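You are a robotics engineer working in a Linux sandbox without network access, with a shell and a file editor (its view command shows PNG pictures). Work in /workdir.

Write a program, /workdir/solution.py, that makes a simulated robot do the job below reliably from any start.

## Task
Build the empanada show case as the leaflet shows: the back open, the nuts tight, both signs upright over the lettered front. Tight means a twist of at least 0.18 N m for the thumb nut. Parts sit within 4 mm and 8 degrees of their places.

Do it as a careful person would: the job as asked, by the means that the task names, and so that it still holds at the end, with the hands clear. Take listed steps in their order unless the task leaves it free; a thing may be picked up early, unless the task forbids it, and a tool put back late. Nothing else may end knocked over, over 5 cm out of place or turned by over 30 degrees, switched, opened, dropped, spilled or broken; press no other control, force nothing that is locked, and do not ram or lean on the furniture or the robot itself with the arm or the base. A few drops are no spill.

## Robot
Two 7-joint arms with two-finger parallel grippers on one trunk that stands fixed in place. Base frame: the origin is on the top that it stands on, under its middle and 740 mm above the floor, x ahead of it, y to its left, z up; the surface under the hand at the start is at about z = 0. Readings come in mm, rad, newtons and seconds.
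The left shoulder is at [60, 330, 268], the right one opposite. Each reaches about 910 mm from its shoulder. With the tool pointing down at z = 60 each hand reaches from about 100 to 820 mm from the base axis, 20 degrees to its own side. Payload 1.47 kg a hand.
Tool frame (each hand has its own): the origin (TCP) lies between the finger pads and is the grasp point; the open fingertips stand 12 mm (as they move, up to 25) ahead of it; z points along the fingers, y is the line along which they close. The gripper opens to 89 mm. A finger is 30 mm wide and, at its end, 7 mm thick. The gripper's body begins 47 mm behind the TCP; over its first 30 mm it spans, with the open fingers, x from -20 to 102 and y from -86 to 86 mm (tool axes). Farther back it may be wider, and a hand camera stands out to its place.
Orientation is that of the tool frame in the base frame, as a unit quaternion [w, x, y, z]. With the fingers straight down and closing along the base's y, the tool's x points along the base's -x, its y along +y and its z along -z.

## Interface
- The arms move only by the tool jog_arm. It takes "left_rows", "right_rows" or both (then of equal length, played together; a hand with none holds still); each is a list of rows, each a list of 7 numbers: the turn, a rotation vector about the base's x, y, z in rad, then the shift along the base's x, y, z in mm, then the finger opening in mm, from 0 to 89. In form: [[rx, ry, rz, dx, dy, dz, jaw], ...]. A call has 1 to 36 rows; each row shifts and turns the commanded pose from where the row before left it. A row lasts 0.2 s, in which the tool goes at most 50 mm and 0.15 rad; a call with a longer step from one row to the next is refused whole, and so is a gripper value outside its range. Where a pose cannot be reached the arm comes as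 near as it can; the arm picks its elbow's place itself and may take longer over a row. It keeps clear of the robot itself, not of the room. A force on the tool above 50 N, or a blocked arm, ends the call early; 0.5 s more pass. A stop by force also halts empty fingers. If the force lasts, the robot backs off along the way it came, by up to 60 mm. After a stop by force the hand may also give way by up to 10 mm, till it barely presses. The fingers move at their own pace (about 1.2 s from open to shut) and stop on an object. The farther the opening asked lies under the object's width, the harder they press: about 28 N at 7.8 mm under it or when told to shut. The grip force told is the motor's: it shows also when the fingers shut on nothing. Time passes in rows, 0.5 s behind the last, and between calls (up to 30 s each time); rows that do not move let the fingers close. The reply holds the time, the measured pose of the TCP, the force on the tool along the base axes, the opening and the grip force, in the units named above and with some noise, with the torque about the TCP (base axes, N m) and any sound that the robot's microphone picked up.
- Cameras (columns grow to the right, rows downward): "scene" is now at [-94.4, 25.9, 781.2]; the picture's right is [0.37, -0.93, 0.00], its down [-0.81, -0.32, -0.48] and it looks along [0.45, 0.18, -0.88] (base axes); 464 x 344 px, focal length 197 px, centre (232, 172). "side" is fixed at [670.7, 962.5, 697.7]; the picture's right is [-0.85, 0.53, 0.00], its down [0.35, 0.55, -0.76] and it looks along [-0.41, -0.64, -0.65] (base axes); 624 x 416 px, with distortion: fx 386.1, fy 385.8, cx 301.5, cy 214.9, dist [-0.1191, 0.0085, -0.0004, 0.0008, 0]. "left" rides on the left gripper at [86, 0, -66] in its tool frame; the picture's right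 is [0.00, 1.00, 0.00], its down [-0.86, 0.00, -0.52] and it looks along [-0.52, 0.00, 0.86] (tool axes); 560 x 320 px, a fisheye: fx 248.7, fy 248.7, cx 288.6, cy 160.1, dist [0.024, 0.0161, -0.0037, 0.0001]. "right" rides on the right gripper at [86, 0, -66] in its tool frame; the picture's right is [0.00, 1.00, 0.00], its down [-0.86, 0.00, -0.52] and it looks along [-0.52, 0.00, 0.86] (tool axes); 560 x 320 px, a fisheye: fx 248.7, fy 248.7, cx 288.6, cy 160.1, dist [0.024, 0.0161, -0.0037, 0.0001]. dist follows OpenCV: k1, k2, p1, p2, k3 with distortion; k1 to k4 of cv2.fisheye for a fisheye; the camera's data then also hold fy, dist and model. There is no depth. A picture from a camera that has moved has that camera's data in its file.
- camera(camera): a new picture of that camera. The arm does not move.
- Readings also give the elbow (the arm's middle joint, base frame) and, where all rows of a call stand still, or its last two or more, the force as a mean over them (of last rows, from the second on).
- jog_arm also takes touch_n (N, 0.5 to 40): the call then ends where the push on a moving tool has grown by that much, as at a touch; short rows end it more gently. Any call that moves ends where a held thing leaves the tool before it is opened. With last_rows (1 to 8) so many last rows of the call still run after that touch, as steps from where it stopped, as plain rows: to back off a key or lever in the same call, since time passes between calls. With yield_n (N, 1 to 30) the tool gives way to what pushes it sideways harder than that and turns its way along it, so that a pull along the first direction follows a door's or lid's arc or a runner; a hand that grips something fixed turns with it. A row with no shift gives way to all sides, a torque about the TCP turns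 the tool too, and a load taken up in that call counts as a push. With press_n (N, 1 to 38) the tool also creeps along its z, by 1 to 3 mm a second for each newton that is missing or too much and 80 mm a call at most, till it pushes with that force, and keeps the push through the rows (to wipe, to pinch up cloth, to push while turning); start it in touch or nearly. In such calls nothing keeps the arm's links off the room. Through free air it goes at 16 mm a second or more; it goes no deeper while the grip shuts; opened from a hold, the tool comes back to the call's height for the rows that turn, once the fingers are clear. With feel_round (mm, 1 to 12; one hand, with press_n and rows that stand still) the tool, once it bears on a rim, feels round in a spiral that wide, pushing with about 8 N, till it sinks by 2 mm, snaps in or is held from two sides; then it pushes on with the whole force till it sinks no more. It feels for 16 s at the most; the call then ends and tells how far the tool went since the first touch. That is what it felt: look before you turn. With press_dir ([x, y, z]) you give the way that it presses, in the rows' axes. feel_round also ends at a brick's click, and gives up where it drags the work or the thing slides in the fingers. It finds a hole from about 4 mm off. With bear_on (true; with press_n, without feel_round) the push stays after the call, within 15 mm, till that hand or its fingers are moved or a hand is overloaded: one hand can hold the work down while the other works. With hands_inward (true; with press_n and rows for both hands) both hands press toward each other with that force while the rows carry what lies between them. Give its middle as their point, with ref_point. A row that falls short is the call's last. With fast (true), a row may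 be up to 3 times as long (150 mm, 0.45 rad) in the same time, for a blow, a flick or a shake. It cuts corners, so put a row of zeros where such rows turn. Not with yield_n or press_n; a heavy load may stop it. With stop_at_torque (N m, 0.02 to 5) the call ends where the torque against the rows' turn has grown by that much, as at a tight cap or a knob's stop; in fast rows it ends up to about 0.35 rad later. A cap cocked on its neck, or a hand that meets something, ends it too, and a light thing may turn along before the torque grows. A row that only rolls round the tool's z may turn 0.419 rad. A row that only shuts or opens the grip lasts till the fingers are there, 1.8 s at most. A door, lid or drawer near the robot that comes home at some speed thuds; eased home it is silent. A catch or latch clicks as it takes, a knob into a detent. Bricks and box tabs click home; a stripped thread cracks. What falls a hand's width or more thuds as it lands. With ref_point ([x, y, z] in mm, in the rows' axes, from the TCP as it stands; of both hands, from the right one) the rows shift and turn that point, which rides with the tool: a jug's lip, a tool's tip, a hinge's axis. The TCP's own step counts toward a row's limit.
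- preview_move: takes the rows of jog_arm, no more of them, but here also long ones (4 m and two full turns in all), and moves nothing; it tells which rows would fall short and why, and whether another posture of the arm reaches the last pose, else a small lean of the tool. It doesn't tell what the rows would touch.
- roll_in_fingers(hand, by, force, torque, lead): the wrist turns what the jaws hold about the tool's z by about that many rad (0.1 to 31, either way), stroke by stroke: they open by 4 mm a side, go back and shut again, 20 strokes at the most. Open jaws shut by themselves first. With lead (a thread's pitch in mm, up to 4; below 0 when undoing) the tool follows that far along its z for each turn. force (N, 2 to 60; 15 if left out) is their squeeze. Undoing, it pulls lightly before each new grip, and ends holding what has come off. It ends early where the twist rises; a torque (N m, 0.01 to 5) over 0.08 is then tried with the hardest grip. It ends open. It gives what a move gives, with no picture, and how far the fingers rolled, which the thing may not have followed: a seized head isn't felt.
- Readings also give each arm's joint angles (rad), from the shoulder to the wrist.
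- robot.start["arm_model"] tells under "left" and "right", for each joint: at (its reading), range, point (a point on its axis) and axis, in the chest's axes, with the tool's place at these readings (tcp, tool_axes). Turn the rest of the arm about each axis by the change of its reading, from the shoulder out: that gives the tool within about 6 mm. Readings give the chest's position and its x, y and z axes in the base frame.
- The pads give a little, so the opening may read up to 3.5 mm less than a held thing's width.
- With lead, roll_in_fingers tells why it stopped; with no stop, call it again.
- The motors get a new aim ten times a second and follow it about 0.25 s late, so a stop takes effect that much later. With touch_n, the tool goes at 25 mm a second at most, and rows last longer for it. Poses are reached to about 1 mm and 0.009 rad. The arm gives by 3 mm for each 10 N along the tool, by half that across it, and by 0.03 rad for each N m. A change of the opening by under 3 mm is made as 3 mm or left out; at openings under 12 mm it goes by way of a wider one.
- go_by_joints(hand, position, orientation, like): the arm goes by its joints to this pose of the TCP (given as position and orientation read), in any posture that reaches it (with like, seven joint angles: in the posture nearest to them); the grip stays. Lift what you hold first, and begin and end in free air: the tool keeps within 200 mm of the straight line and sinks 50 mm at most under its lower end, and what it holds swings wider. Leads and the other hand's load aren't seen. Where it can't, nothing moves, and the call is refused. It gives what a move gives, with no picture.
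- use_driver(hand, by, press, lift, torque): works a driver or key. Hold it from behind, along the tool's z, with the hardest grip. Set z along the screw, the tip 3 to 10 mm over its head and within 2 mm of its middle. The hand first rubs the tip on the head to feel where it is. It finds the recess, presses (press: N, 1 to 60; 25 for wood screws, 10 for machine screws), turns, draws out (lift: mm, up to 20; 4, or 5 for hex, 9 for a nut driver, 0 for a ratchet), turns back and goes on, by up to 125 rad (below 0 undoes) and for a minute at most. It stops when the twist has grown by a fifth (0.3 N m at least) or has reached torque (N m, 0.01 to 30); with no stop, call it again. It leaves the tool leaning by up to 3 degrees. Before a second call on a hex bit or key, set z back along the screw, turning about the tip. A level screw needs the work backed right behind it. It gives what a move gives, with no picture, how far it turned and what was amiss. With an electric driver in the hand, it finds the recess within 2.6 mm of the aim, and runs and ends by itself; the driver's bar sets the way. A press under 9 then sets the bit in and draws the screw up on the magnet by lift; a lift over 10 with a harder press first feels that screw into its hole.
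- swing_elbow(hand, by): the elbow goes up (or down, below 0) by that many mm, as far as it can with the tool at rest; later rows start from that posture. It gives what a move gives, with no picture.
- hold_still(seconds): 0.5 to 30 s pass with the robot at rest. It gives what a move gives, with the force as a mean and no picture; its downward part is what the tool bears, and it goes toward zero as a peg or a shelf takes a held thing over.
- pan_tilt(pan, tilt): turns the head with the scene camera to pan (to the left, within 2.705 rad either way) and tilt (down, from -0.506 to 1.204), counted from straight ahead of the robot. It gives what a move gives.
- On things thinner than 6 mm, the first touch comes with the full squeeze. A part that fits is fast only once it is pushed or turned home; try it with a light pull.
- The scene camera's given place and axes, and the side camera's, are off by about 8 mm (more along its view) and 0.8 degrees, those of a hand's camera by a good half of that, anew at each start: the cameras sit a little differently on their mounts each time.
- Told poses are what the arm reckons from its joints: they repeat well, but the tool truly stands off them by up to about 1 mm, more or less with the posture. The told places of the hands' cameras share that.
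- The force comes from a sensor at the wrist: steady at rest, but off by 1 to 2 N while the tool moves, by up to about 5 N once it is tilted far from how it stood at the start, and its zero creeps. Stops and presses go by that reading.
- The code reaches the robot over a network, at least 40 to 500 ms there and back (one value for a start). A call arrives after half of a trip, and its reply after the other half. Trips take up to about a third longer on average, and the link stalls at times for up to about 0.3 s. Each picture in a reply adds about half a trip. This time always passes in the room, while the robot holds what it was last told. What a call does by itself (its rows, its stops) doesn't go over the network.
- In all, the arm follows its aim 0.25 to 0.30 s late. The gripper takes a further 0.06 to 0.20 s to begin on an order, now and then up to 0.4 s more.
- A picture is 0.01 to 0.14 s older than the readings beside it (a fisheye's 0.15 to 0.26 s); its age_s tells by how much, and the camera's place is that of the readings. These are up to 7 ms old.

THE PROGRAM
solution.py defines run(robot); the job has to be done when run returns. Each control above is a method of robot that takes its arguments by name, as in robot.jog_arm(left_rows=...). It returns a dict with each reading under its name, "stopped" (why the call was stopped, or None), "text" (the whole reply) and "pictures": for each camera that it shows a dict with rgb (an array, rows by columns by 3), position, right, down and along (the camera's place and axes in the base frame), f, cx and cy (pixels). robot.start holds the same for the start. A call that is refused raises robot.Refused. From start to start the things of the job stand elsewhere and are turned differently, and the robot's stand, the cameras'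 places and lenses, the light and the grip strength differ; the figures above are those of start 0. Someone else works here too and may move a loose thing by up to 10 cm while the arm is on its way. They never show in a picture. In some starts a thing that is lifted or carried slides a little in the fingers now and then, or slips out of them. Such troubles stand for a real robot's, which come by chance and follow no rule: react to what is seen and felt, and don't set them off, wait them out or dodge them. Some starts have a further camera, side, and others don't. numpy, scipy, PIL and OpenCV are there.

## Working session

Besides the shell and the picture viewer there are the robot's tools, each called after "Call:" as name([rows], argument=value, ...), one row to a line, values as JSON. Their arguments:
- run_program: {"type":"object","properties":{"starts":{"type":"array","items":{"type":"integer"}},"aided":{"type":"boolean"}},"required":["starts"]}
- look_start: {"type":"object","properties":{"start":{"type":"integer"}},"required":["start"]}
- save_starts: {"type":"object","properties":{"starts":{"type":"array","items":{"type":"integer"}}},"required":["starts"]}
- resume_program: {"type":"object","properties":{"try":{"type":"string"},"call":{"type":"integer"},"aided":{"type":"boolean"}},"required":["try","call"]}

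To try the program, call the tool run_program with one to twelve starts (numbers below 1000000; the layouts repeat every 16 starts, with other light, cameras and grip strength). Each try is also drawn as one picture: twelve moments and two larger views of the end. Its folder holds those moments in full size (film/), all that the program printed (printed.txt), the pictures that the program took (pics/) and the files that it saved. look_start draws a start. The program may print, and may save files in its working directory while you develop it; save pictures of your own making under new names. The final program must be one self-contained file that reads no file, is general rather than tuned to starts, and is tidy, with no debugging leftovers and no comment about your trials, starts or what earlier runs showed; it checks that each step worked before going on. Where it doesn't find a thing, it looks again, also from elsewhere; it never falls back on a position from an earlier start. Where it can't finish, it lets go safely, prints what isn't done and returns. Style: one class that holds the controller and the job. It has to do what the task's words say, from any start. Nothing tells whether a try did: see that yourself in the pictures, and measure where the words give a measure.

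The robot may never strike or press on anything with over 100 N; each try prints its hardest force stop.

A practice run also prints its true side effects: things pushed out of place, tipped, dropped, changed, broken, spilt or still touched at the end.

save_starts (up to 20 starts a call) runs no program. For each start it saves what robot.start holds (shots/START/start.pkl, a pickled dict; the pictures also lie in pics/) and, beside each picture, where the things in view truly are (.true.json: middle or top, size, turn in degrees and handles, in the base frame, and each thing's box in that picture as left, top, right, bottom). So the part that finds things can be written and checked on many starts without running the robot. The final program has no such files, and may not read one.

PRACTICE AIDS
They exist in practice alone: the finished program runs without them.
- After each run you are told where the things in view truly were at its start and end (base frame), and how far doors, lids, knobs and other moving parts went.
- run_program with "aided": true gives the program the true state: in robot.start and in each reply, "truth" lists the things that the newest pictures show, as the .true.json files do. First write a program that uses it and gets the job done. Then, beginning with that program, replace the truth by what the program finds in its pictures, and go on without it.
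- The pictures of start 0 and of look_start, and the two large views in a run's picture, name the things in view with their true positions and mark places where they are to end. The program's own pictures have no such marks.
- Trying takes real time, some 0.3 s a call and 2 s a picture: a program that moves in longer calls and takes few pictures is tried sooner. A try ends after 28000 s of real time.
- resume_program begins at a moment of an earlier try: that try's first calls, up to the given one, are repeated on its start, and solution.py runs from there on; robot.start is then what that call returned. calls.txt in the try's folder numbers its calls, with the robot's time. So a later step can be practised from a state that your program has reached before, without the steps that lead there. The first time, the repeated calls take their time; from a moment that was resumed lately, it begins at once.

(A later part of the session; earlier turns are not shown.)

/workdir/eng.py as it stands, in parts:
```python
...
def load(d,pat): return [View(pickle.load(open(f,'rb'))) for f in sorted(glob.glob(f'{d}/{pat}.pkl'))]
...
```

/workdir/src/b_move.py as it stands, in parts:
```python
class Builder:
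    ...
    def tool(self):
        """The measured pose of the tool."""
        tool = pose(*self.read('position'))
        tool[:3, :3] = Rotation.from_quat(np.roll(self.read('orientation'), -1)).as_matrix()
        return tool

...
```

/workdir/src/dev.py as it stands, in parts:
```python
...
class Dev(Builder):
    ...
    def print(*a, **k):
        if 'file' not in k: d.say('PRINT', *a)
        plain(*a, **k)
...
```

Call:
run_program(starts=[33,34,36,37,38,43], aided=true)

```text
start 33: the program ran to its end; ended at 1279 s after 744 calls; force stops 0; side effects: sc nut1 is still touched; picture: runs/016_start33/film.png
truly, at the start (base frame, mm): show case base middle [408.0, 194.0, 84.0], turned -88.0 degrees; tea light middle [199.0, 137.0, 8.0], turned -112.0 degrees; tea light middle [381.0, 16.0, 8.0], turned -93.0 degrees; warming tray middle [361.0, -121.0, 10.0], turned -92.0 degrees; slotted post middle [89.0, 91.0, 68.0], turned -90.0 degrees; slotted post middle [89.0, 31.0, 68.0], turned -90.0 degrees; slotted post middle [89.0, -29.0, 68.0], turned -90.0 degrees; slotted post middle [89.0, -89.0, 68.0], turned -90.0 degrees; long pane middle [233.0, 557.0, 67.0], turned -69.0 degrees; short pane middle [207.0, 499.0, 67.0], turned -69.0 degrees; short pane middle [133.0, 566.0, 67.0], turned -69.0 degrees; show case roof middle [448.0, 516.0, 17.0], turned -124.0 degrees; black flavour sign middle [192.0, 32.0, 30.0], turned -113.0 degrees; yellow flavour sign middle [237.0, 13.0, 30.0], turned -113.0 degrees; thumb nut middle [204.0, 353.0, 7.0], turned -90.0 degrees; thumb nut middle [160.0, 291.0, 7.0], turned -99.0 degrees
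truly, at the end (base frame, mm): show case base middle [408.0, 194.0, 84.0], turned -88.0 degrees; tea light middle [408.0, 167.0, 35.0], turned -57.0 degrees; tea light middle [406.0, 222.0, 35.0], turned -76.0 degrees; warming tray middle [407.0, 195.0, 63.0], turned -88.0 degrees; slotted post middle [349.0, 90.0, 87.0], turned -87.0 degrees; slotted post middle [474.0, 93.0, 87.0], turned 2.0 degrees; slotted post middle [467.0, 297.0, 87.0], turned 2.0 degrees; slotted post middle [342.0, 293.0, 87.0], turned -88.0 degrees; long pane middle [345.0, 191.0, 86.0], turned -88.0 degrees; short pane middle [406.0, 295.0, 86.0], turned 2.0 degrees; short pane middle [412.0, 92.0, 86.0], turned 1.0 degrees; show case roof middle [407.0, 193.0, 164.0], turned -88.0 degrees; black flavour sign middle [192.0, 32.0, 30.0], turned -113.0 degrees; yellow flavour sign middle [237.0, 13.0, 30.0], turned -113.0 degrees; thumb nut middle [473.0, 94.0, 161.0], turned -77.0 degrees; thumb nut middle [161.0, 287.0, 48.0], turned -99.0 degrees
roof: the roof would not go home
roof: the roof would not go home
roof: the roof would not go home
nut: the nut left the fingers
nut: the nut left the fingers
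nut: the arm could not reach
nut: the arm could not reach
nut: the arm could not reach
GAVE UP nut Traceback (most recent call last):
  File "solution.py", line 1025, in build_in
    raise Trouble(f'the {kind} is not in place')
<run_path>.Trouble: the nut is not in place

ut is not in place

During handling of the above exception, another exception occurred:

Traceback (most recent call last):
  File "solution.py", line 332, in move
    if not self.follow(self.straight(target, step)):
           ~~~~~~~~~~~^^^^^^^^^^^^^^^^^^^^^^^^^^^^^
  File "solution.py", line 319, in follow
    raise Trouble('the arm could not reach')
<run_path>.Trouble: the arm could not reach

built 13
end 1279.2 ['nut']

start 34: the program ran to its end; ended at 362 s after 222 calls; force stops 0; side effects: sc post2 is still touched; picture: runs/016_start34/film.png
truly, at the start (base frame, mm): show case base middle [391.0, 235.0, 84.0], turned -84.0 degrees; tea light middle [250.0, 163.0, 8.0], turned -72.0 degrees; tea light middle [263.0, 29.0, 8.0], turned -104.0 degrees; warming tray middle [375.0, -147.0, 10.0], turned -57.0 degrees; slotted post middle [189.0, -9.0, 68.0], turned -93.0 degrees; slotted post middle [187.0, -69.0, 68.0], turned -93.0 degrees; slotted post middle [184.0, -129.0, 68.0], turned -93.0 degrees; slotted post middle [181.0, -189.0, 68.0], turned -93.0 degrees; long pane middle [241.0, 539.0, 67.0], turned -108.0 degrees; short pane middle [184.0, 509.0, 67.0], turned -108.0 degrees; short pane middle [169.0, 609.0, 67.0], turned -108.0 degrees; show case roof middle [444.0, 520.0, 17.0], turned -97.0 degrees; black flavour sign middle [133.0, 99.0, 30.0], turned -78.0 degrees; yellow flavour sign middle [179.0, 109.0, 30.0], turned -78.0 degrees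; thumb nut middle [94.0, 250.0, 7.0], turned -89.0 degrees; thumb nut middle [257.0, 362.0, 7.0], turned -75.0 degrees
truly, at the end (base frame, mm): show case base middle [391.0, 235.0, 84.0], turned -84.0 degrees; tea light middle [388.0, 262.0, 35.0], turned 9.0 degrees; tea light middle [395.0, 206.0, 35.0], turned -105.0 degrees; warming tray middle [391.0, 233.0, 63.0], turned 96.0 degrees; slotted post middle [340.0, 128.0, 87.0], turned -85.0 degrees; slotted post middle [462.0, 140.0, 87.0], turned -84.0 degrees; slotted post middle [184.0, -128.0, 159.0], turned -93.0 degrees; slotted post middle [181.0, -189.0, 68.0], turned -93.0 degrees; long pane middle [241.0, 539.0, 67.0], turned -108.0 degrees; short pane middle [184.0, 509.0, 67.0], turned -108.0 degrees; short pane middle [169.0, 609.0, 67.0], turned -108.0 degrees; show case roof middle [444.0, 520.0, 17.0], turned -97.0 degrees; black flavour sign middle [133.0, 99.0, 30.0], turned -78.0 degrees; yellow flavour sign middle [179.0, 109.0, 30.0], turned -78.0 degrees; thumb nut middle [94.0, 250.0, 7.0], turned -89.0 degrees; thumb nut middle [257.0, 362.0, 7.0], turned -75.0 degrees
tea light: the tea light is not where it was
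post: the arm could not reach
GAVE UP post ion, another exception occurred:

Traceback (most recent call last):
  File "solution.py", line 319, in follow
    raise Trouble('the arm could not reach')
<run_path>.Trouble: the arm could not reach

rm could not reach

During handling of the above exception, another exception occurred:

Traceback (most recent call last):
  File "solution.py", line 332, in move
    if not self.follow(self.straight(target, step)):
           ~~~~~~~~~~~^^^^^^^^^^^^^^^^^^^^^^^^^^^^^
  File "solution.py", line 319, in follow
    raise Trouble('the arm could not reach')
<run_path>.Trouble: the arm could not reach

built 5
end 362.0 ['post']

start 36: the program ran to its end; ended at 1578 s after 842 calls; force stops 0; side effects: none; picture: runs/016_start36/film.png
truly, at the start (base frame, mm): show case base middle [388.0, 212.0, 84.0], turned -80.0 degrees; tea light middle [274.0, 28.0, 8.0], turned -95.0 degrees; tea light middle [468.0, 32.0, 8.0], turned -98.0 degrees; warming tray middle [364.0, -116.0, 10.0], turned -96.0 degrees; slotted post middle [195.0, -62.0, 68.0], turned -75.0 degrees; slotted post middle [210.0, -120.0, 68.0], turned -75.0 degrees; slotted post middle [225.0, -178.0, 68.0], turned -75.0 degrees; slotted post middle [240.0, -236.0, 68.0], turned -75.0 degrees; long pane middle [195.0, 554.0, 67.0], turned -64.0 degrees; short pane middle [174.0, 494.0, 67.0], turned -64.0 degrees; short pane middle [94.0, 554.0, 67.0], turned -64.0 degrees; show case roof middle [501.0, 510.0, 17.0], turned -119.0 degrees; black flavour sign middle [134.0, 104.0, 30.0], turned -79.0 degrees; yellow flavour sign middle [181.0, 113.0, 30.0], turned -79.0 degrees; thumb nut middle [237.0, 314.0, 7.0], turned -78.0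 degrees; thumb nut middle [181.0, 366.0, 7.0], turned -85.0 degrees
truly, at the end (base frame, mm): show case base middle [388.0, 212.0, 84.0], turned -80.0 degrees; tea light middle [393.0, 184.0, 35.0], turned -85.0 degrees; tea light middle [383.0, 240.0, 35.0], turned -88.0 degrees; warming tray middle [388.0, 211.0, 63.0], turned -80.0 degrees; slotted post middle [346.0, 102.0, 87.0], turned -166.0 degrees; slotted post middle [467.0, 124.0, 87.0], turned 100.0 degrees; slotted post middle [430.0, 324.0, 87.0], turned 100.0 degrees; slotted post middle [309.0, 302.0, 87.0], turned 11.0 degrees; long pane middle [327.0, 201.0, 86.0], turned -80.0 degrees; short pane middle [369.0, 313.0, 86.0], turned -170.0 degrees; short pane middle [407.0, 114.0, 86.0], turned 10.0 degrees; show case roof middle [388.0, 213.0, 164.0], turned -80.0 degrees; black flavour sign middle [329.0, 245.0, 177.0], turned 100.0 degrees; yellow flavour sign middle [344.0, 162.0, 177.0], turned 101.0 degrees; thumb nut middle [467.0, 123.0, 161.0], turned 174.0 degrees; thumb nut middle [308.0, 301.0, 161.0], turned -47.0 degrees
tray: the tray would not go home
tray: the tray would not go home
black sign: the case is not where it was
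black sign: the case is not where it was
built 17
end 1577.6 ['yellow sign']

start 37: the program ran to its end; ended at 1520 s after 840 calls; force stops 0; side effects: none; picture: runs/016_start37/film.png
truly, at the start (base frame, mm): show case base middle [413.0, 204.0, 84.0], turned -93.0 degrees; tea light middle [310.0, -16.0, 8.0], turned -100.0 degrees; tea light middle [425.0, 9.0, 8.0], turned -87.0 degrees; warming tray middle [421.0, -125.0, 10.0], turned -89.0 degrees; slotted post middle [221.0, -33.0, 68.0], turned -106.0 degrees; slotted post middle [204.0, -90.0, 68.0], turned -106.0 degrees; slotted post middle [188.0, -148.0, 68.0], turned -106.0 degrees; slotted post middle [171.0, -206.0, 68.0], turned -106.0 degrees; long pane middle [251.0, 569.0, 67.0], turned -70.0 degrees; short pane middle [224.0, 512.0, 67.0], turned -70.0 degrees; short pane middle [151.0, 581.0, 67.0], turned -70.0 degrees; show case roof middle [449.0, 522.0, 17.0], turned -70.0 degrees; black flavour sign middle [165.0, 70.0, 30.0], turned -105.0 degrees; yellow flavour sign middle [212.0, 57.0, 30.0], turned -105.0 degrees; thumb nut middle [194.0, 358.0, 7.0], turned -111.0 degrees; thumb nut middle [279.0, 335.0, 7.0], turned -103.0 degrees
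truly, at the end (base frame, mm): show case base middle [411.0, 203.0, 84.0], turned -93.0 degrees; tea light middle [410.0, 177.0, 35.0], turned -59.0 degrees; tea light middle [413.0, 232.0, 35.0], turned -75.0 degrees; warming tray middle [411.0, 204.0, 63.0], turned -94.0 degrees; slotted post middle [343.0, 105.0, 87.0], turned -93.0 degrees; slotted post middle [468.0, 98.0, 87.0], turned -94.0 degrees; slotted post middle [479.0, 301.0, 87.0], turned -94.0 degrees; slotted post middle [171.0, -205.0, 68.0], turned -106.0 degrees; long pane middle [349.0, 206.0, 86.0], turned -94.0 degrees; short pane middle [406.0, 102.0, 86.0], turned -4.0 degrees; short pane middle [156.0, 582.0, 67.0], turned -70.0 degrees; show case roof middle [411.0, 203.0, 164.0], turned -93.0 degrees; black flavour sign middle [361.0, 248.0, 182.0], turned -94.0 degrees; yellow flavour sign middle [356.0, 165.0, 177.0], turned -94.0 degrees; thumb nut middle [355.0, 309.0, 164.0], turned 152.0 degrees; thumb nut middle [467.0, 98.0, 164.0], turned -12.0 degrees
post: the arm could not reach
post: the arm could not reach
post: the arm could not reach
GAVE UP post Traceback (most recent call last):
  File "solution.py", line 1025, in build_in
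    raise Trouble(f'the {kind} is not in place')
<run_path>.Trouble: the post is not in place

short pane: the pane met no post
short pane: the pane met no post
short pane: the pane met no post
short pane: the pane met no post
short pane: the pane met no post
short pane: the pane met no post
GAVE UP short pane Traceback (most recent call last):
  File "solution.py", line 1025, in build_in
    raise Trouble(f'the {kind} is not in place')
<run_path>.Trouble: the short pane is not in place

roof: the roof is not where it was
built 15
end 1520.0 ['yellow sign']

start 38: the program ran to its end; ended at 2220 s after 1110 calls; force stops 0; side effects: none; picture: runs/016_start38/film.png
truly, at the start (base frame, mm): show case base middle [376.0, 225.0, 84.0], turned -81.0 degrees; tea light middle [317.0, 41.0, 8.0], turned -80.0 degrees; tea light middle [443.0, 30.0, 8.0], turned -82.0 degrees; warming tray middle [291.0, -137.0, 10.0], turned -97.0 degrees; slotted post middle [119.0, 18.0, 68.0], turned -93.0 degrees; slotted post middle [116.0, -41.0, 68.0], turned -93.0 degrees; slotted post middle [113.0, -101.0, 68.0], turned -93.0 degrees; slotted post middle [109.0, -161.0, 68.0], turned -93.0 degrees; long pane middle [254.0, 547.0, 67.0], turned -79.0 degrees; short pane middle [218.0, 495.0, 67.0], turned -79.0 degrees; short pane middle [157.0, 575.0, 67.0], turned -79.0 degrees; show case roof middle [423.0, 542.0, 17.0], turned -70.0 degrees; black flavour sign middle [182.0, 61.0, 30.0], turned -84.0 degrees; yellow flavour sign middle [229.0, 66.0, 30.0], turned -84.0 degrees; thumb nut middle [170.0, 375.0, 7.0], turned -75.0 degrees; thumb nut middle [221.0, 300.0, 7.0], turned -99.0 degrees
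truly, at the end (base frame, mm): show case base middle [375.0, 225.0, 84.0], turned -81.0 degrees; tea light middle [372.0, 252.0, 35.0], turned -26.0 degrees; tea light middle [380.0, 198.0, 35.0], turned -58.0 degrees; warming tray middle [376.0, 226.0, 63.0], turned -81.0 degrees; slotted post middle [330.0, 115.0, 87.0], turned -82.0 degrees; slotted post middle [452.0, 134.0, 87.0], turned 99.0 degrees; slotted post middle [421.0, 335.0, 87.0], turned 8.0 degrees; slotted post middle [109.0, -161.0, 68.0], turned -93.0 degrees; long pane middle [315.0, 216.0, 86.0], turned -81.0 degrees; short pane middle [392.0, 124.0, 86.0], turned 9.0 degrees; short pane middle [162.0, 576.0, 67.0], turned -79.0 degrees; show case roof middle [375.0, 226.0, 164.0], turned -81.0 degrees; black flavour sign middle [316.0, 267.0, 183.0], turned -81.0 degrees; yellow flavour sign middle [330.0, 177.0, 177.0], turned -82.0 degrees; thumb nut middle [298.0, 317.0, 161.0], turned -68.0 degrees; thumb nut middle [451.0, 134.0, 161.0], turned 72.0 degrees
post: the arm could not reach
post: the arm could not reach
post: the arm could not reach
GAVE UP post Traceback (most recent call last):
  File "solution.py", line 1025, in build_in
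    raise Trouble(f'the {kind} is not in place')
<run_path>.Trouble: the post is not in place

short pane: the pane met no post
short pane: the pane met no post
short pane: the pane met no post
short pane: the pane met no post
short pane: the pane met no post
short pane: the pane met no post
GAVE UP short pane Traceback (most recent call last):
  File "solution.py", line 1025, in build_in
    raise Trouble(f'the {kind} is not in place')
<run_path>.Trouble: the short pane is not in place

roof: the roof would not go home
roof: the roof would not go home
roof: the roof would not go home
roof: the roof would not go home
yellow sign: the yellow sign met no seat
yellow sign: the yellow sign met no seat
TILTED black flavour sign [316.0, 267.0, 183.0] case [-49.1 -53.7 183. ] 14 [155.0, 211.0]
yellow sign: the yellow sign met no seat
built 15
end 2219.8 ['yellow sign']

start 43: the program ran to its end; ended at 1809 s after 853 calls; force stops 0; side effects: sc nut0 is still touched; picture: runs/016_start43/film.png
truly, at the start (base frame, mm): show case base middle [358.0, 229.0, 84.0], turned -88.0 degrees; tea light middle [271.0, 40.0, 8.0], turned -80.0 degrees; tea light middle [355.0, 36.0, 8.0], turned -94.0 degrees; warming tray middle [342.0, -82.0, 10.0], turned -102.0 degrees; slotted post middle [210.0, -76.0, 68.0], turned -125.0 degrees; slotted post middle [176.0, -125.0, 68.0], turned -125.0 degrees; slotted post middle [142.0, -175.0, 68.0], turned -125.0 degrees; slotted post middle [108.0, -224.0, 68.0], turned -125.0 degrees; long pane middle [201.0, 524.0, 67.0], turned -99.0 degrees; short pane middle [150.0, 487.0, 67.0], turned -99.0 degrees; short pane middle [118.0, 582.0, 67.0], turned -99.0 degrees; show case roof middle [459.0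, 507.0, 17.0], turned -93.0 degrees; black flavour sign middle [141.0, 74.0, 30.0], turned -128.0 degrees; yellow flavour sign middle [179.0, 45.0, 30.0], turned -128.0 degrees; thumb nut middle [62.0, 245.0, 7.0], turned -99.0 degrees; thumb nut middle [197.0, 300.0, 7.0], turned -88.0 degrees
truly, at the end (base frame, mm): show case base middle [356.0, 230.0, 84.0], turned -89.0 degrees; tea light middle [356.0, 203.0, 35.0], turned -94.0 degrees; tea light middle [356.0, 259.0, 35.0], turned -78.0 degrees; warming tray middle [356.0, 229.0, 63.0], turned -89.0 degrees; slotted post middle [295.0, 127.0, 87.0], turned -89.0 degrees; slotted post middle [420.0, 129.0, 87.0], turned -89.0 degrees; slotted post middle [142.0, -175.0, 68.0], turned -125.0 degrees; slotted post middle [108.0, -224.0, 68.0], turned -125.0 degrees; long pane middle [293.0, 228.0, 86.0], turned -89.0 degrees; short pane middle [359.0, 128.0, 86.0], turned 1.0 degrees; short pane middle [119.0, 582.0, 67.0], turned -98.0 degrees; show case roof middle [357.0, 230.0, 164.0], turned -89.0 degrees; black flavour sign middle [141.0, 74.0, 30.0], turned -128.0 degrees; yellow flavour sign middle [179.0, 45.0, 30.0], turned -128.0 degrees; thumb nut middle [61.0, 239.0, 54.0], turned -99.0 degrees; thumb nut middle [419.0, 129.0, 161.0], turned 44.0 degrees
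tea light: the tea light is not where it was
post: the arm could not reach
post: the arm could not reach
post: the arm could not reach
post: the arm could not reach
GAVE UP post Traceback (most recent call last):
  File "solution.py", line 1025, in build_in
    raise Trouble(f'the {kind} is not in place')
<run_path>.Trouble: the post is not in place

post: the arm could not reach
post: the arm could not reach
post: the arm could not reach
GAVE UP post Traceback (most recent call last):
  File "solution.py", line 1025, in build_in
    raise Trouble(f'the {kind} is not in place')
<run_path>.Trouble: the post is not in place

short pane: the pane met no post
short pane: the pane met no post
short pane: the pane met no post
short pane: the pane met no post
short pane: the pane met no post
short pane: the pane met no post
GAVE UP short pane Traceback (most recent call last):
  File "solution.py", line 1025, in build_in
    raise Trouble(f'the {kind} is not in place')
<run_path>.Trouble: the short pane is not in place

nut: the arm could not reach
GAVE UP nut ion, another exception occurred:

Traceback (most recent call last):
  File "solution.py", line 319, in follow
    raise Trouble('the arm could not reach')
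<run_path>.Trouble: the arm could not reach

rm could not reach

During handling of the above exception, another exception occurred:

Traceback (most recent call last):
  File "solution.py", line 332, in move
    if not self.follow(self.straight(target, step)):
           ~~~~~~~~~~~^^^^^^^^^^^^^^^^^^^^^^^^^^^^^
  File "solution.py", line 319, in follow
    raise Trouble('the arm could not reach')
<run_path>.Trouble: the arm could not reach

built 11
end 1808.6 ['nut']
```

View /workdir/runs/016_start36/film.png

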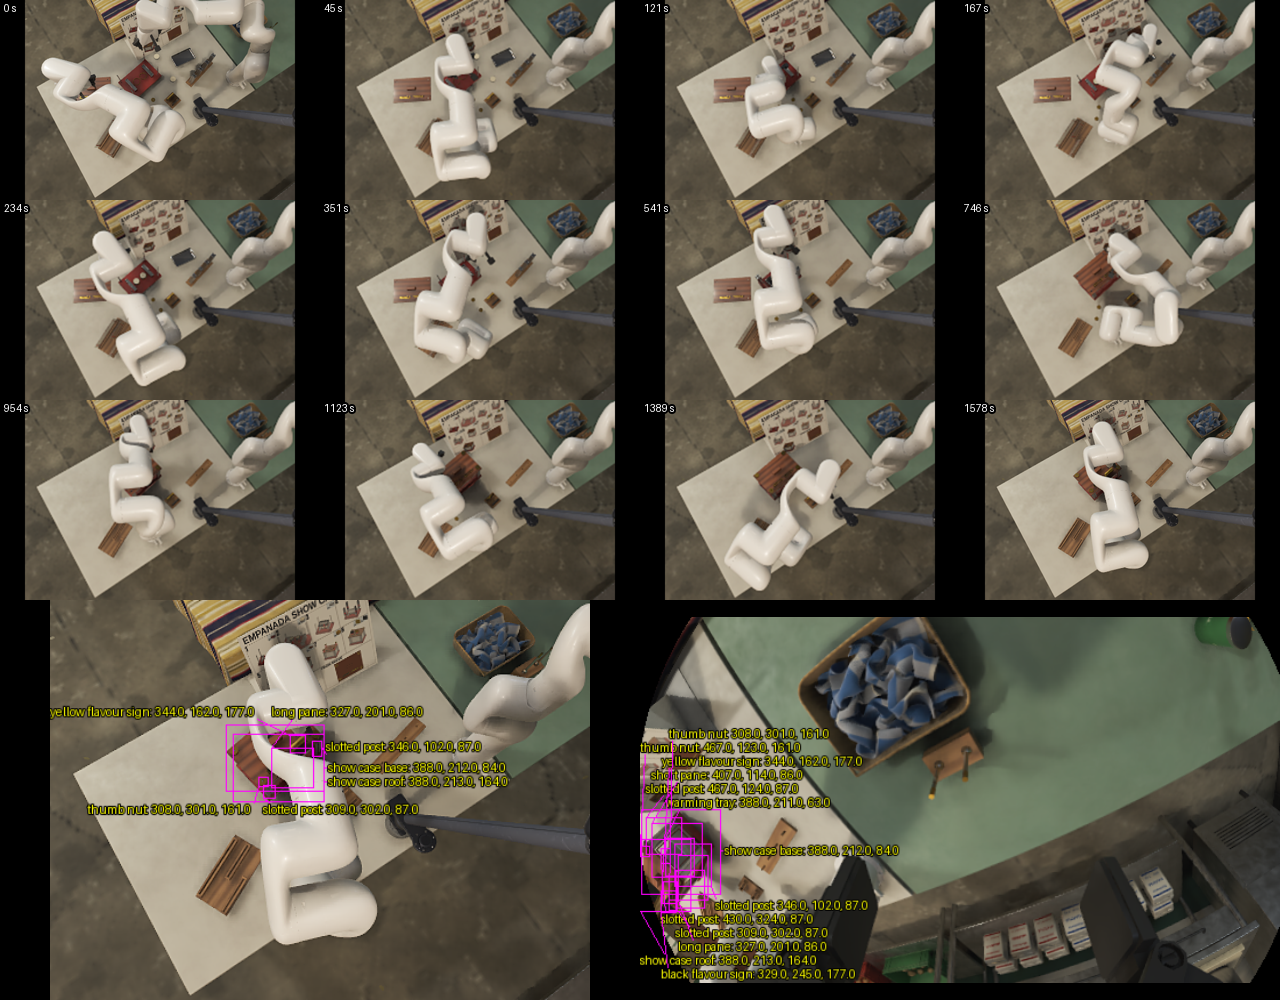

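```bash
cd /workdir; cat > lg <<'E'
#!/bin/bash
sed -E -e 's/left joints allow a turn about the tool.s z of: \[[^]]*\]//; s/  */ /g; s/\[ /[/g; s/j3 [-0-9.]* //; s/\{.touch_n.: ([0-9.]*)\}/t\1/; s/stopped in row/stop/; s/, /,/g; s/jog_ //' "$@" | grep -v -E "fit#[0-9]* [a-z]* rack| spot "
E
./lg runs/016_start36/log.txt | sed -n '/===== nut \[102. -62/,/===== nut \[102. 62/p' | cut -c1-330
```

```text
 669.1 ===== nut [102. -62.]
 679.7 go_b [227. 213.5 314.8] tw-130 w 45.5 F [-0.4 0.1 0.1] T [0.0,-0.08,0.01]
 680.8 fit#158 nut v78 q0.91 [226.5 212.8] d [-1. -0.7] vs truth [-10.5 -101.2] 0.0 z0 tilt 0
 683.1 7 [227. 213.2 52.3] tw-130 w 45.5 F [-0.7 0. 0.2] T [0.01,-0.12,0.0]
 684.2 fit#159 nut v79 q0.62 [228.7 212.9] d [2.2 0.1] vs truth [-8.3 -101.1] 0.0 z0 tilt 0
 685.2 1 [229.4 212.3 52.6] tw-130 w 45.5 F [-0.5 0. 0.1] T [0.01,-0.08,0.01]
 686.8 5 t5 [228.9 212.8 28.4] tw-130 w 45.5 F [-0.4 0. 0.1] T [-0.01,-0.08,0.0]
 688.2 1 [228.8 212.8 28.5] tw-130 w 25.2 F [-0.5 0.2 0.2] T [0.0,-0.1,0.0]
 689.6 4 [229.2 212.4 50.7] tw-130 w 25.2 F [-0.5 0.1 -0.5] T [-0.01,-0.09,0.0]
 691.7 7 [229.1 213.3 314.6] tw-130 w 25.2 F [-0.7 0.3 -0.6] T [-0.05,-0.13,0.0]
 694.4 9 [344. 102.4 314.6] case[102.1 -61.1] tw-86 w 25.2 F [-0.6 0.1 -0.2] T [-0.01,-0.11,0.0]
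 695.5 truth in hand [-112.5 208.3 285.6] tilt 0
 695.5 fit#160 nut v80 q0.70 [343.8 102.7] d [-6.6] HELD 
 695.5 fit#161 base v80 q0.73 [388. 212.8] d [1.2 1.7 -0. ] vs truth [-0. 0.8] 0.1 z0 tilt 0
 697.0 3 [345.6 101.6 208.9] case[102. -61.3] tw-86 w 25.2 F [-0.9 0. 0.1] T [0.0,-0.14,0.0]
 698.0 truth in hand [-112. 210.4 180.6] tilt 0
 698.0 fit#162 nut v81 q0.76 [345.4 101.8] d [-5.6] HELD 
 698.0 fit#163 base v81 q0.62 [389.6 212.2] d [0.9 1.4 -0.5] vs truth [1.6 0.2] -0.4 z0 tilt 0
 699.0 1 [346.1 101.2 208.4] case[102.1 -61.4] tw-87 w 25.2 F [-0.6 -0.1 -0.4] T [0.0,-0.11,0.0]
 701.3 8 t3 [345.7 101. 189.5] case[102.3 -61.8] tw-87 w 25.2 F [-0.4 0.5 0.5] T [-0.01,-0.08,0.0] stop 8: TOUCH
 706.2 15 [345.1 100.3 188.2] case[102.9 -62.5] tw165 w 26.0 F [-2.9 -1.5 0.5] T [0.01,-0.05,0.0]
 710.5 15 {'stop_at_torque': 0.06} [345.2 100.2 188.1] case[103. -62.5] tw-165 w 25.2 F [-2.2 -3.3 0.1] T [0.0,-0.1,0.03]
 715.9 19 [344.9 100.6 187.6] case[102.5 -62.7] tw165 w 25.2 F [-3.5 -1.6 0.9] T [0.0,-0.01,0.0]
 721.9 15 {'stop_at_torque': 0.06} [345.6 100.3 187.2] case[102.9 -62. ] tw-165 w 25.2 F [-1.9 -3.7 0. ] T [-0.04,-0.09,0.03]
 727.3 19 [345. 100.4 186.4] case[102.7 -62.6] tw165 w 25.2 F [-1.7 -2.4 0. ] T [-0.04,-0.1,0.02]
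 731.1 15 {'stop_at_torque': 0.06} [345.7 100.1 186.3] case[103.2 -62. ] tw-165 w 25.2 F [-2.5 -3.9 0.1] T [-0.08,-0.06,0.03]
 736.5 19 [344.9 100.6 186.2] case[102.5 -62.7] tw165 w 25.2 F [-2.8 -1. 0.1] T [-0.02,-0.02,0.01]
 740.5 15 {'stop_at_torque': 0.06} [345.3 100.3 185.4] case[102.9 -62.3] tw-165 w 25.2 F [-2. -3.6 -0.1] T [-0.06,-0.1,0.03]
 746.3 19 [345.2 100. 185.4] case[103.2 -62.5] tw165 w 25.2 F [-2.3 -2. 0.3] T [-0.02,-0.03,-0.01]
 751.1 15 {'stop_at_torque': 0.06} [346. 100.2 184.5] case[103.1 -61.7] tw-165 w 25.2 F [-2.1 -3.9 -0.2] T [-0.04,-0.11,0.02]
 757.0 19 [344.9 100.2 184.1] case[102.9 -62.8] tw165 w 25.2 F [-3.8 -1.7 0.8] T [-0.06,-0.03,0.0]
 762.2 15 {'stop_at_torque': 0.06} [344.9 100.2 183.7] case[102.9 -62.8] tw-165 w 25.2 F [-2.3 -3.3 0. ] T [-0.06,-0.07,0.01]
 767.8 19 [345. 100.6 183.6] case[102.5 -62.6] tw165 w 25.2 F [-3.4 -1.5 0.5] T [-0.02,-0.04,-0.01]
 771.0 15 {'stop_at_torque': 0.06} [345.4 101.2 182.5] case[102. -62.1] tw-66 w 25.5 F [-0.9 0.2 0.1] T [0.04,-0.07,-0.02] stop 11: the torque grew by the amount asked
 813.9 roll {'by': 3,'torque': 0.27,'lead': 1.0} [345.1 100. 186.3] case[103.2 -62.6] tw-63 w 58.5 F [-0.5 -0.1 0. ] T [0.01,-0.1,-0.01] fingers rolled: 2.478 strokes: 5 stopped: the twist at the wrist rose to the torque asked for
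 814.9 1 [345.1 100. 186.3] case[103.2 -62.6] tw-63 w 45.5 F [-0.5 -0.1 0. ] T [0.02,-0.09,0.0]
 816.1 3 [345.2 99.9 216.7] case[103.3 -62.5] tw-63 w 45.5 F [-0.8 0. -0.3] T [0.0,-0.14,0.0]
 817.4 3 [345.6 100.5 314.7] case[102.7 -62. ] tw-63 w 45.5 F [-0.7 -0.1 -0.1] T [0.01,-0.12,-0.01]
 818.4 fit#164 base v82 q0.67 [388.5 214.2] d [-2.2 -0.7 0.3] vs truth [0.5 2.2] -0.0 z0 tilt 0
 818.4 fit#165 nut v82 q0.80 [344.8 102.1] d [0.9 -0.4] vs truth [107.8 -211.9] 0.0 z0 tilt 0
 818.4 ===== nut [102. 62.]
```

```bash
cd /workdir && ls runs | head -60 | tr '\n' ' '; grep -l "roll" runs/0*/calls.txt | head; for f in $(grep -l "roll_in" runs/00*/calls.txt); do d=$(dirname $f); echo "## $d"; grep -i -E "nut|roll" $d/printed.txt | cut -c1-260 | tail -14; done 2>/dev/null | tail -60
```

```text
002_start0 003_start0 004_start0 005_start0 006_start0 007_start0 008_start0 009_start0 010_start0 011_start0 012_start1 012_start2 012_start3 012_start4 013_start16 013_start21 013_start22 013_start23 013_start24 013_start25 013_start26 013_start27 013_start28 013_start29 013_start30 013_start31 014_start0 014_start1 014_start2 014_start3 015_start1 015_start11 015_start2 015_start4 015_start5 015_start6 016_start33 016_start34 016_start36 016_start37 016_start38 016_start43 runs/010_start0/calls.txt
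runs/011_start0/calls.txt
runs/016_start33/calls.txt
runs/016_start36/calls.txt
runs/016_start37/calls.txt
runs/016_start38/calls.txt
runs/016_start43/calls.txt
```

```bash
cd /workdir && python3 - <<'E'
import pickle
for s in (36,33,37,38,43):
    v,f=pickle.load(open('/workdir/runs/016_start%d/log.pkl'%s,'rb'))
    seen=[]
    for x in v:
        for t in x['truth']:
            if 'nut' in t['name'] and (t['centre'][2]>150 and t['centre'][2]<166 or not seen) and t not in seen: seen.append(t); print(s,round(x['time']),t)
E
for s in 36 33 37 38 43; do ./lg runs/016_start$s/log.txt | awk '/===== nut/{n=0; print} /stop_at_torque/{n++; last=$0} / roll /{print n, last; print}' | cut -c1-250; done
```

```text
36 11 {'name': 'thumb nut', 'centre': [237.0, 314.0, 7.0], 'size': [26.0, 26.0, 13.0], 'yaw': -78.0, 'tilt': 0, 'foot_top_z': [0.0, 13.0]}
36 1017 {'name': 'thumb nut', 'centre': [467.0, 123.0, 161.0], 'size': [26.0, 26.0, 13.0], 'yaw': 174.0, 'tilt': 0, 'foot_top_z': [155.0, 168.0]}
36 1385 {'name': 'thumb nut', 'centre': [308.0, 301.0, 161.0], 'size': [26.0, 26.0, 13.0], 'yaw': -47.0, 'tilt': 0, 'foot_top_z': [155.0, 168.0]}
33 10 {'name': 'thumb nut', 'centre': [204.0, 353.0, 7.0], 'size': [26.0, 26.0, 13.0], 'yaw': -90.0, 'tilt': 0, 'foot_top_z': [0.0, 13.0]}
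33 1156 {'name': 'thumb nut', 'centre': [473.0, 94.0, 161.0], 'size': [26.0, 26.0, 13.0], 'yaw': -77.0, 'tilt': 0, 'foot_top_z': [155.0, 168.0]}
37 10 {'name': 'thumb nut', 'centre': [194.0, 358.0, 7.0], 'size': [26.0, 26.0, 13.0], 'yaw': -111.0, 'tilt': 0, 'foot_top_z': [0.0, 13.0]}
37 1187 {'name': 'thumb nut', 'centre': [467.0, 97.0, 164.0], 'size': [26.0, 26.0, 13.0], 'yaw': -12.0, 'tilt': 0, 'foot_top_z': [157.0, 170.0]}
37 1454 {'name': 'thumb nut', 'centre': [355.0, 309.0, 164.0], 'size': [26.0, 26.0, 13.0], 'yaw': 152.0, 'tilt': 0, 'foot_top_z': [157.0, 170.0]}
37 1454 {'name': 'thumb nut', 'centre': [467.0, 98.0, 164.0], 'size': [26.0, 26.0, 13.0], 'yaw': -12.0, 'tilt': 0, 'foot_top_z': [157.0, 170.0]}
38 12 {'name': 'thumb nut', 'centre': [170.0, 375.0, 7.0], 'size': [26.0, 26.0, 13.0], 'yaw': -75.0, 'tilt': 0, 'foot_top_z': [0.0, 13.0]}
38 1601 {'name': 'thumb nut', 'centre': [452.0, 133.0, 161.0], 'size': [26.0, 26.0, 13.0], 'yaw': 71.0, 'tilt': 0, 'foot_top_z': [155.0, 168.0]}
38 1847 {'name': 'thumb nut', 'centre': [452.0, 134.0, 161.0], 'size': [26.0, 26.0, 13.0], 'yaw': 72.0, 'tilt': 0, 'foot_top_z': [155.0, 168.0]}
38 1925 {'name': 'thumb nut', 'centre': [451.0, 134.0, 161.0], 'size': [26.0, 26.0, 13.0], 'yaw': 72.0, 'tilt': 0, 'foot_top_z': [155.0, 168.0]}
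38 2021 {'name': 'thumb nut', 'centre': [298.0, 317.0, 161.0], 'size': [26.0, 26.0, 13.0], 'yaw': -68.0, 'tilt': 0, 'foot_top_z': [155.0, 168.0]}
43 11 {'name': 'thumb nut', 'centre': [62.0, 245.0, 7.0], 'size': [26.0, 26.0, 13.0], 'yaw': -99.0, 'tilt': 0, 'foot_top_z': [0.0, 13.0]}
43 1527 {'name': 'thumb nut', 'centre': [419.0, 128.0, 161.0], 'size': [26.0, 26.0, 13.0], 'yaw': 44.0, 'tilt': 0, 'foot_top_z': [155.0, 168.0]}
43 1772 {'name': 'thumb nut', 'centre': [419.0, 129.0, 161.0], 'size': [26.0, 26.0, 13.0], 'yaw': 44.0, 'tilt': 0, 'foot_top_z': [155.0, 168.0]}
 669.1 ===== nut [102. -62.]
7  771.0 15 {'stop_at_torque': 0.06} [345.4 101.2 182.5] case[102. -62.1] tw-66 w 25.5 F [-0.9 0.2 0.1] T [0.04,-0.07,-0.02] stop 11: the torque grew by the amount asked
 813.9 roll {'by': 3,'torque': 0.27,'lead': 1.0} [345.1 100. 186.3] case[103.2 -62.6] tw-63 w 58.5 F [-0.5 -0.1 0. ] T [0.01,-0.1,-0.01] fingers rolled: 2.478 strokes: 5 stopped: the twist at the wrist rose to the torque asked for
 818.4 ===== nut [102. 62.]
17  998.8 6 {'stop_at_torque': 0.06} [468.2 123.6 182.6] case[102. 60.] tw-89 w 25.2 F [-0.7 1.3 0.1] T [0.1,-0.1,-0.02] stop 4: the torque grew by the amount asked
1012.5 roll {'by': 3,'torque': 0.27,'lead': 1.0} [468.2 123.5 181. ] case[102.1 60. ] tw-115 w 38.0 F [-0.9 -0.5 0.1] T [0.08,-0.16,0.0] fingers rolled: 0.175 strokes: 2 stopped: the twist at the wrist rose to the torque asked for
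1017.1 ===== nut [-102. 62.]
22 1201.8 5 {'stop_at_torque': 0.06} [431.3 324.9 187.3] case[-102.3 62.4] tw-119 w 25.2 F [-1.1 -0.3 0.5] T [0.09,-0.21,0.01] stop 4: the torque grew by the amount asked
1214.7 roll {'by': 3,'torque': 0.27,'lead': 1.0} [431.7 324.4 187.3] case[-101.8 62.7] tw-147 w 38.5 F [-1.3 -0.5 0.3] T [0.09,-0.2,0.01] fingers rolled: 0.175 strokes: 2 stopped: the twist at the wrist rose to the torque asked for
1219.2 ===== nut [-102. -62.]
7 1367.8 15 {'stop_at_torque': 0.06} [308.4 301.6 180.9] case[-102. -62.3] tw-35 w 25.2 F [-1.2 -1.5 0.9] T [0.09,-0.19,-0.06] stop 10: the torque grew by the amount asked
1380.5 roll {'by': 3,'torque': 0.27,'lead': 1.0} [308.4 301.6 180.5] case[-102. -62.3] tw-56 w 38.0 F [-1.2 -0.7 0.4] T [0.12,-0.18,0.0] fingers rolled: 0.175 strokes: 2 stopped: the twist at the wrist rose to the torque asked for
 703.6 ===== nut [102. -62.]
2  789.5 15 {'stop_at_torque': 0.06} [348.5 89.4 187.6] case[101.8 -61.5] tw149 w 26.0 F [1.9 0. 0.2] T [0.08,0.13,-0.01] stop 3: the torque grew by the amount asked
 798.1 roll {'by': 3,'torque': 0.27,'lead': 1.0} [347.6 90.9 187.3] case[100.2 -62.3] tw-23 w 38.9 F [1. -0.2 -0.2] T [0.02,0.11,0.01] fingers rolled: 3.002 strokes: 2
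 802.7 ===== nut [102. 62.]
18 1138.7 6 {'stop_at_torque': 0.06} [472. 92.8 182.2] case[100.5 63.5] tw-70 w 25.5 F [1.1 0. -0.2] T [0.01,0.08,-0.01] stop 3: the torque grew by the amount asked
1151.5 roll {'by': 3,'torque': 0.27,'lead': 1.0} [471.5 92.9 181.9] case[100.4 63. ] tw-93 w 38.4 F [1. -0.2 -0.1] T [0.05,0.11,0.01] fingers rolled: 0.175 strokes: 2 stopped: the twist at the wrist rose to the torque asked for
1155.9 ===== nut [-102. 62.]
 907.1 ===== nut [102. -62.]
7 1008.0 15 {'stop_at_torque': 0.06} [345.1 105.8 182.9] case[102.2 -62.1] tw-32 w 25.4 F [-0.9 0.4 0.5] T [0.08,-0.12,0.0] stop 10: the torque grew by the amount asked
1021.7 roll {'by': 3,'torque': 0.27,'lead': 1.0} [343.7 106.2 182.9] case[101.9 -63.5] tw-2 w 37.8 F [-1.8 -1.8 -1.5] T [-0.04,-0.06,0.04] fingers rolled: 0.471 strokes: 2 stopped: the twist at the wrist rose to the torque asked for
1026.4 ===== nut [102. 62.]
10 1159.6 6 {'stop_at_torque': 0.06} [467.4 97. 186.6] case[102. 61.3] tw-126 w 25.4 F [-1.5 -0.5 -0.1] T [0.05,-0.1,0.04] stop 6: the torque grew by the amount asked
1181.9 roll {'by': 3,'torque': 0.27,'lead': 1.0} [466.8 96.5 185.4] case[102.5 60.8] tw-118 w 38.2 F [-0.9 -0.6 -0.3] T [0.08,-0.11,0.01] fingers rolled: 3.002 strokes: 3
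1186.6 ===== nut [-102. 62.]
9 1306.9 5 {'stop_at_torque': 0.06} [480.2 301.9 187.4] case[-100.7 61.5] tw-86 w 25.7 F [-0.6 -0.2 0.9] T [0.05,-0.06,0.04] stop 3: the torque grew by the amount asked
1322.9 roll {'by': 3,'torque': 0.27,'lead': 1.0} [481. 301.5 187.5] case[-100.4 62.4] tw-138 w 38.6 F [-0.8 -0.5 0.1] T [0.09,-0.12,0.01] fingers rolled: 3.002 strokes: 2
1327.5 ===== nut [-102. -62.]
4 1440.9 15 {'stop_at_torque': 0.06} [356. 309.1 184. ] case[-101.6 -63.7] tw43 w 25.4 F [-1.5 -0.4 -0.2] T [0.06,-0.16,-0.02] stop 7: the torque grew by the amount asked
1449.5 roll {'by': 3,'torque': 0.27,'lead': 1.0} [355.9 309.2 183.4] case[-101.7 -63.8] tw-129 w 37.8 F [-1. 0.4 -0.3] T [0.09,-0.08,0.01] fingers rolled: 3.002 strokes: 2
1195.3 ===== nut [102. -62.]
7 1351.5 15 {'stop_at_torque': 0.06} [329.5 115.2 183.3] case[101.1 -64.1] tw-19 w 25.6 F [0.9 -0.3 0.6] T [-0.01,-0.1,0.02] stop 10: the torque grew by the amount asked
1364.5 roll {'by': 3,'torque': 0.27,'lead': 1.0} [329.5 115.2 183.2] case[101.1 -64.1] tw-44 w 38.4 F [-0.4 0. 0.7] T [0.01,-0.02,0.01] fingers rolled: 0.175 strokes: 2 stopped: the twist at the wrist rose to the torque asked for
1370.0 ===== nut [102. 62.]
17 1574.3 6 {'stop_at_torque': 0.06} [451.5 132.6 183. ] case[101.4 61.2] tw-129 w 25.2 F [-0.7 1.1 0.8] T [0.08,-0.06,-0.06] stop 6: the torque grew by the amount asked
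1595.4 roll {'by': 3,'torque': 0.27,'lead': 1.0} [452. 133.1 182.8] case[100.9 61.8] tw-37 w 38.4 F [-0.6 -0.2 0.5] T [0.04,-0.07,0.02] fingers rolled: 0.175 strokes: 2 stopped: the twist at the wrist rose to the torque asked for
1600.6 ===== nut [-102. 62.]
21 1820.5 5 {'stop_at_torque': 0.06} [423. 336.3 181.7] case[-101.2 63.5] tw-160 w 25.2 F [-1.7 -0.7 0.7] T [0.07,-0.09,-0.04] stop 5: the torque grew by the amount asked
1842.3 roll {'by': 3,'torque': 0.27,'lead': 1.0} [422.7 335.5 180.7] case[-100.5 63.1] tw-17 w 38.0 F [-0.9 -0.8 0.6] T [0.13,-0.1,0.01] fingers rolled: 0.349 strokes: 2 stopped: the twist at the wrist rose to the torque asked for
1847.4 ===== nut [-102. -62.]
7 2002.5 15 {'stop_at_torque': 0.06} [299.1 316.6 183.1] case[-100.9 -62.6] tw-55 w 25.6 F [-0.9 -0.4 0.3] T [0.05,-0.03,0.02] stop 12: the torque grew by the amount asked
2015.5 roll {'by': 3,'torque': 0.27,'lead': 1.0} [298.7 316. 182.7] case[-100.4 -63.1] tw-82 w 38.4 F [-0.9 -0.4 0.2] T [0.07,-0.09,0.01] fingers rolled: 0.349 strokes: 2 stopped: the twist at the wrist rose to the torque asked for
1097.0 ===== nut [102. -62.]
7 1261.2 15 {'stop_at_torque': 0.06} [298.2 126.2 188.1] case[104.2 -63.1] tw25 w 25.4 F [0. -0.9 -0.1] T [0.05,0.15,-0.01] stop 7: the torque grew by the amount asked
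1284.1 roll {'by': 3,'torque': 0.27,'lead': 1.0} [295.9 126.5 187.8] case[103.8 -65.4] tw-72 w 38.2 F [0.8 -0.9 -0.4] T [0.12,0.12,-0.01] fingers rolled: 1.431 strokes: 4 stopped: the twist at the wrist rose to the torque asked for
1289.4 ===== nut [102. 62.]
18 1499.8 6 {'stop_at_torque': 0.06} [419.3 128.4 184.5] case[101.8 61.9] tw-150 w 25.4 F [-1.5 0. 1.2] T [0.13,0.18,-0.05] stop 6: the torque grew by the amount asked
1521.7 roll {'by': 3,'torque': 0.27,'lead': 1.0} [419.3 128.6 184.5] case[101.6 61.9] tw-2 w 38.2 F [0.9 -0.8 -0.3] T [0.09,0.14,-0.01] fingers rolled: 0.454 strokes: 2 stopped: the twist at the wrist rose to the torque asked for
1527.3 ===== nut [-102. 62.]
24 1750.2 5 {'stop_at_torque': 0.06} [417.2 333.1 182.5] case[-101.4 62.6] tw-149 w 25.4 F [1. 0.1 -0.3] T [0.07,0.08,-0.07] stop 5: the torque grew by the amount asked
1766.7 roll {'by': 3,'torque': 0.27,'lead': 1.0} [416.7 333.1 182. ] case[-101.4 62.1] tw159 w 38.2 F [0.9 -0.2 -0.6] T [0.01,0.16,-0.01] fingers rolled: 3.002 strokes: 2
1772.1 ===== nut [-102. -62.]
```

```bash
cd /workdir && for s in 34 37 38 43; do echo "#### $s"; ./lg runs/016_start$s/log.txt | grep -E "fall short|out of reach|REFUSED" | head -7 | cut -c1-330; done; head -3 runs/016_start37/log.txt | cut -c1-200; grep -m2 "right_elbow\|right" runs/016_start37/calls.txt | cut -c1-300
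```

```text
#### 34
 360.3 5 [184.1 -129.1 204.2] tw-18 w 24.1 F [-0.1 -0.1 -0.7] T [0.02,-0.02,-0.02] left hand out of reach,approached as far as the arm can: row 3 (row 3: the arm would meet the other arm; short by 36.0 mm and 0.0 rad)
 361.1 3 [184.1 -129.1 204.1] tw-18 w 24.1 F [-0.1 0. -0.7] T [0.01,-0.01,-0.02] left hand out of reach,approached as far as the arm can: row 1 (row 1: the arm would meet the other arm; short by 37.0 mm and 0.0 rad)
 362.0 3 [184.1 -129.1 204.1] tw-18 w 24.1 F [0. -0.3 -0.6] T [0.05,-0.02,-0.02] left hand out of reach,approached as far as the arm can: row 1 (row 1: the arm would meet the other arm; short by 37.0 mm and 0.0 rad)
#### 37
 310.1 REFUSED go_by_joints it found no way there; nothing moved [170.74165878295744,-205.15074711942893,315.0]
 314.8 19 [190.6 -196.7 314.6] tw63 w 41.7 F [-0.3 -0.4 0.4] T [0.03,-0.04,-0.01] left hand out of reach,approached as far as the arm can: row 18 (row 18: the arm would meet the other arm; short by 10.0 mm and 0.017 rad)
 343.9 REFUSED go_by_joints it found no way there; nothing moved [170.83014410099537,-205.27849516022297,315.0]
 371.3 11 [193. -192.3 319.3] tw60 w 41.7 F [-0.1 -0.1 0.4] T [0.01,-0.02,0.0] left hand out of reach,approached as far as the arm can: row 10 (row 10: the arm would meet the other arm; short by 15.0 mm and 0.017 rad)
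 400.8 REFUSED go_by_joints it found no way there; nothing moved [171.2038721660484,-204.67792530902608,315.0]
 431.5 11 [193.3 -192.6 319.5] tw60 w 41.7 F [-0.2 -0.3 0.1] T [0.03,-0.04,0.0] left hand out of reach,approached as far as the arm can: row 10 (row 10: the arm would meet the other arm; short by 15.0 mm and 0.017 rad)
#### 38
 309.8 prev 6 [114.8 -101.9 315.1] tw-10 w 41.6 F [0.1 0.1 0.2] T [-0.01,0.03,0.01] left hand would fall short: row 3,4,5,6 (row 3: the arm would meet the other arm; short by 34.0 mm and 0.0 rad; another posture of the arm reaches the last pose)
 351.9 REFUSED go_by_joints it found no way there; nothing moved [111.13858927947713,-161.7396925378489,315.0]
 357.3 19 [135.9 -154.3 314.7] tw82 w 41.6 F [0.2 0.3 0. ] T [-0.03,0.04,0.01] left hand out of reach,approached as far as the arm can: row 18 (row 18: the arm would meet the other arm; short by 14.0 mm and 0.035 rad)
 390.1 REFUSED go_by_joints it found no way there; nothing moved [110.91526722107808,-161.44929265612512,315.0]
 417.8 11 [141.2 -153.8 319.8] tw78 w 41.6 F [0.2 0.1 0.2] T [-0.02,0.05,0.01] left hand out of reach,approached as far as the arm can: row 10 (row 10: the arm would meet the other arm; short by 19.0 mm and 0.017 rad)
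 451.0 REFUSED go_by_joints it found no way there; nothing moved [111.21964453016513,-161.70830164676005,315.0]
 476.6 11 [140.3 -154.4 319.7] tw79 w 41.6 F [0.2 0.2 0.2] T [-0.02,0.05,0.01] left hand out of reach,approached as far as the arm can: row 10 (row 10: the arm would meet the other arm; short by 19.0 mm and 0.017 rad)
#### 43
 326.4 4 [175.5 -124.7 204.8] tw-49 w 41.7 F [0.3 -0.2 -0.4] T [0.03,0.03,0.0] left hand out of reach,approached as far as the arm can: row 4 (row 4: the arm would meet the other arm; short by 37.0 mm and 0.0 rad)
 421.2 REFUSED go_by_joints it found no way there; nothing moved [141.9781915404092,-173.8211834550913,315.0]
 425.8 14 [146.1 -172.9 314.8] tw137 w 41.7 F [0.3 -0.4 -0.7] T [0.06,0.04,-0.01] left hand out of reach,approached as far as the arm can: row 14 (row 14: the arm would meet the other arm; short by 4.0 mm and 0.0 rad)
 459.4 REFUSED go_by_joints it found no way there; nothing moved [142.11554331022214,-174.0581153324083,315.0]
 482.1 11 [145.5 -172.6 316. ] tw136 w 41.7 F [0.4 -0.5 -0.4] T [0.07,0.06,-0.01] left hand out of reach,approached as far as the arm can: row 11 (row 11: the arm would meet the other arm; short by 4.0 mm and 0.017 rad)
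 516.5 REFUSED go_by_joints it found no way there; nothing moved [141.79247427096348,-174.0692546255321,315.0]
 542.0 11 [147.4 -172.4 316.1] tw135 w 41.7 F [0.6 -0.5 -0.5] T [0.06,0.08,-0.01] left hand out of reach,approached as far as the arm can: row 11 (row 11: the arm would meet the other arm; short by 5.0 mm and 0.017 rad)
   0.9    jog_ 1  [462.9   1.  314.8]  tw140 j3 0.18 w 88.9 F [ 0.   0.  -0.1] T [0.01, 0.0, 0.0]
   4.6    go_b   [ 259.7 -755.9  400.2]  tw35 j3 -0.24 w 88.9 F [ 0.1  0.  -0.2] T [0.0, 0.02, 0.0]
   9.1    go_b   [400.1 560.  370. ]  tw-34 j3 -0.05 w 88.9 F [0.  0.1 0.3] T [-0.01, 0.0, 0.0]
```

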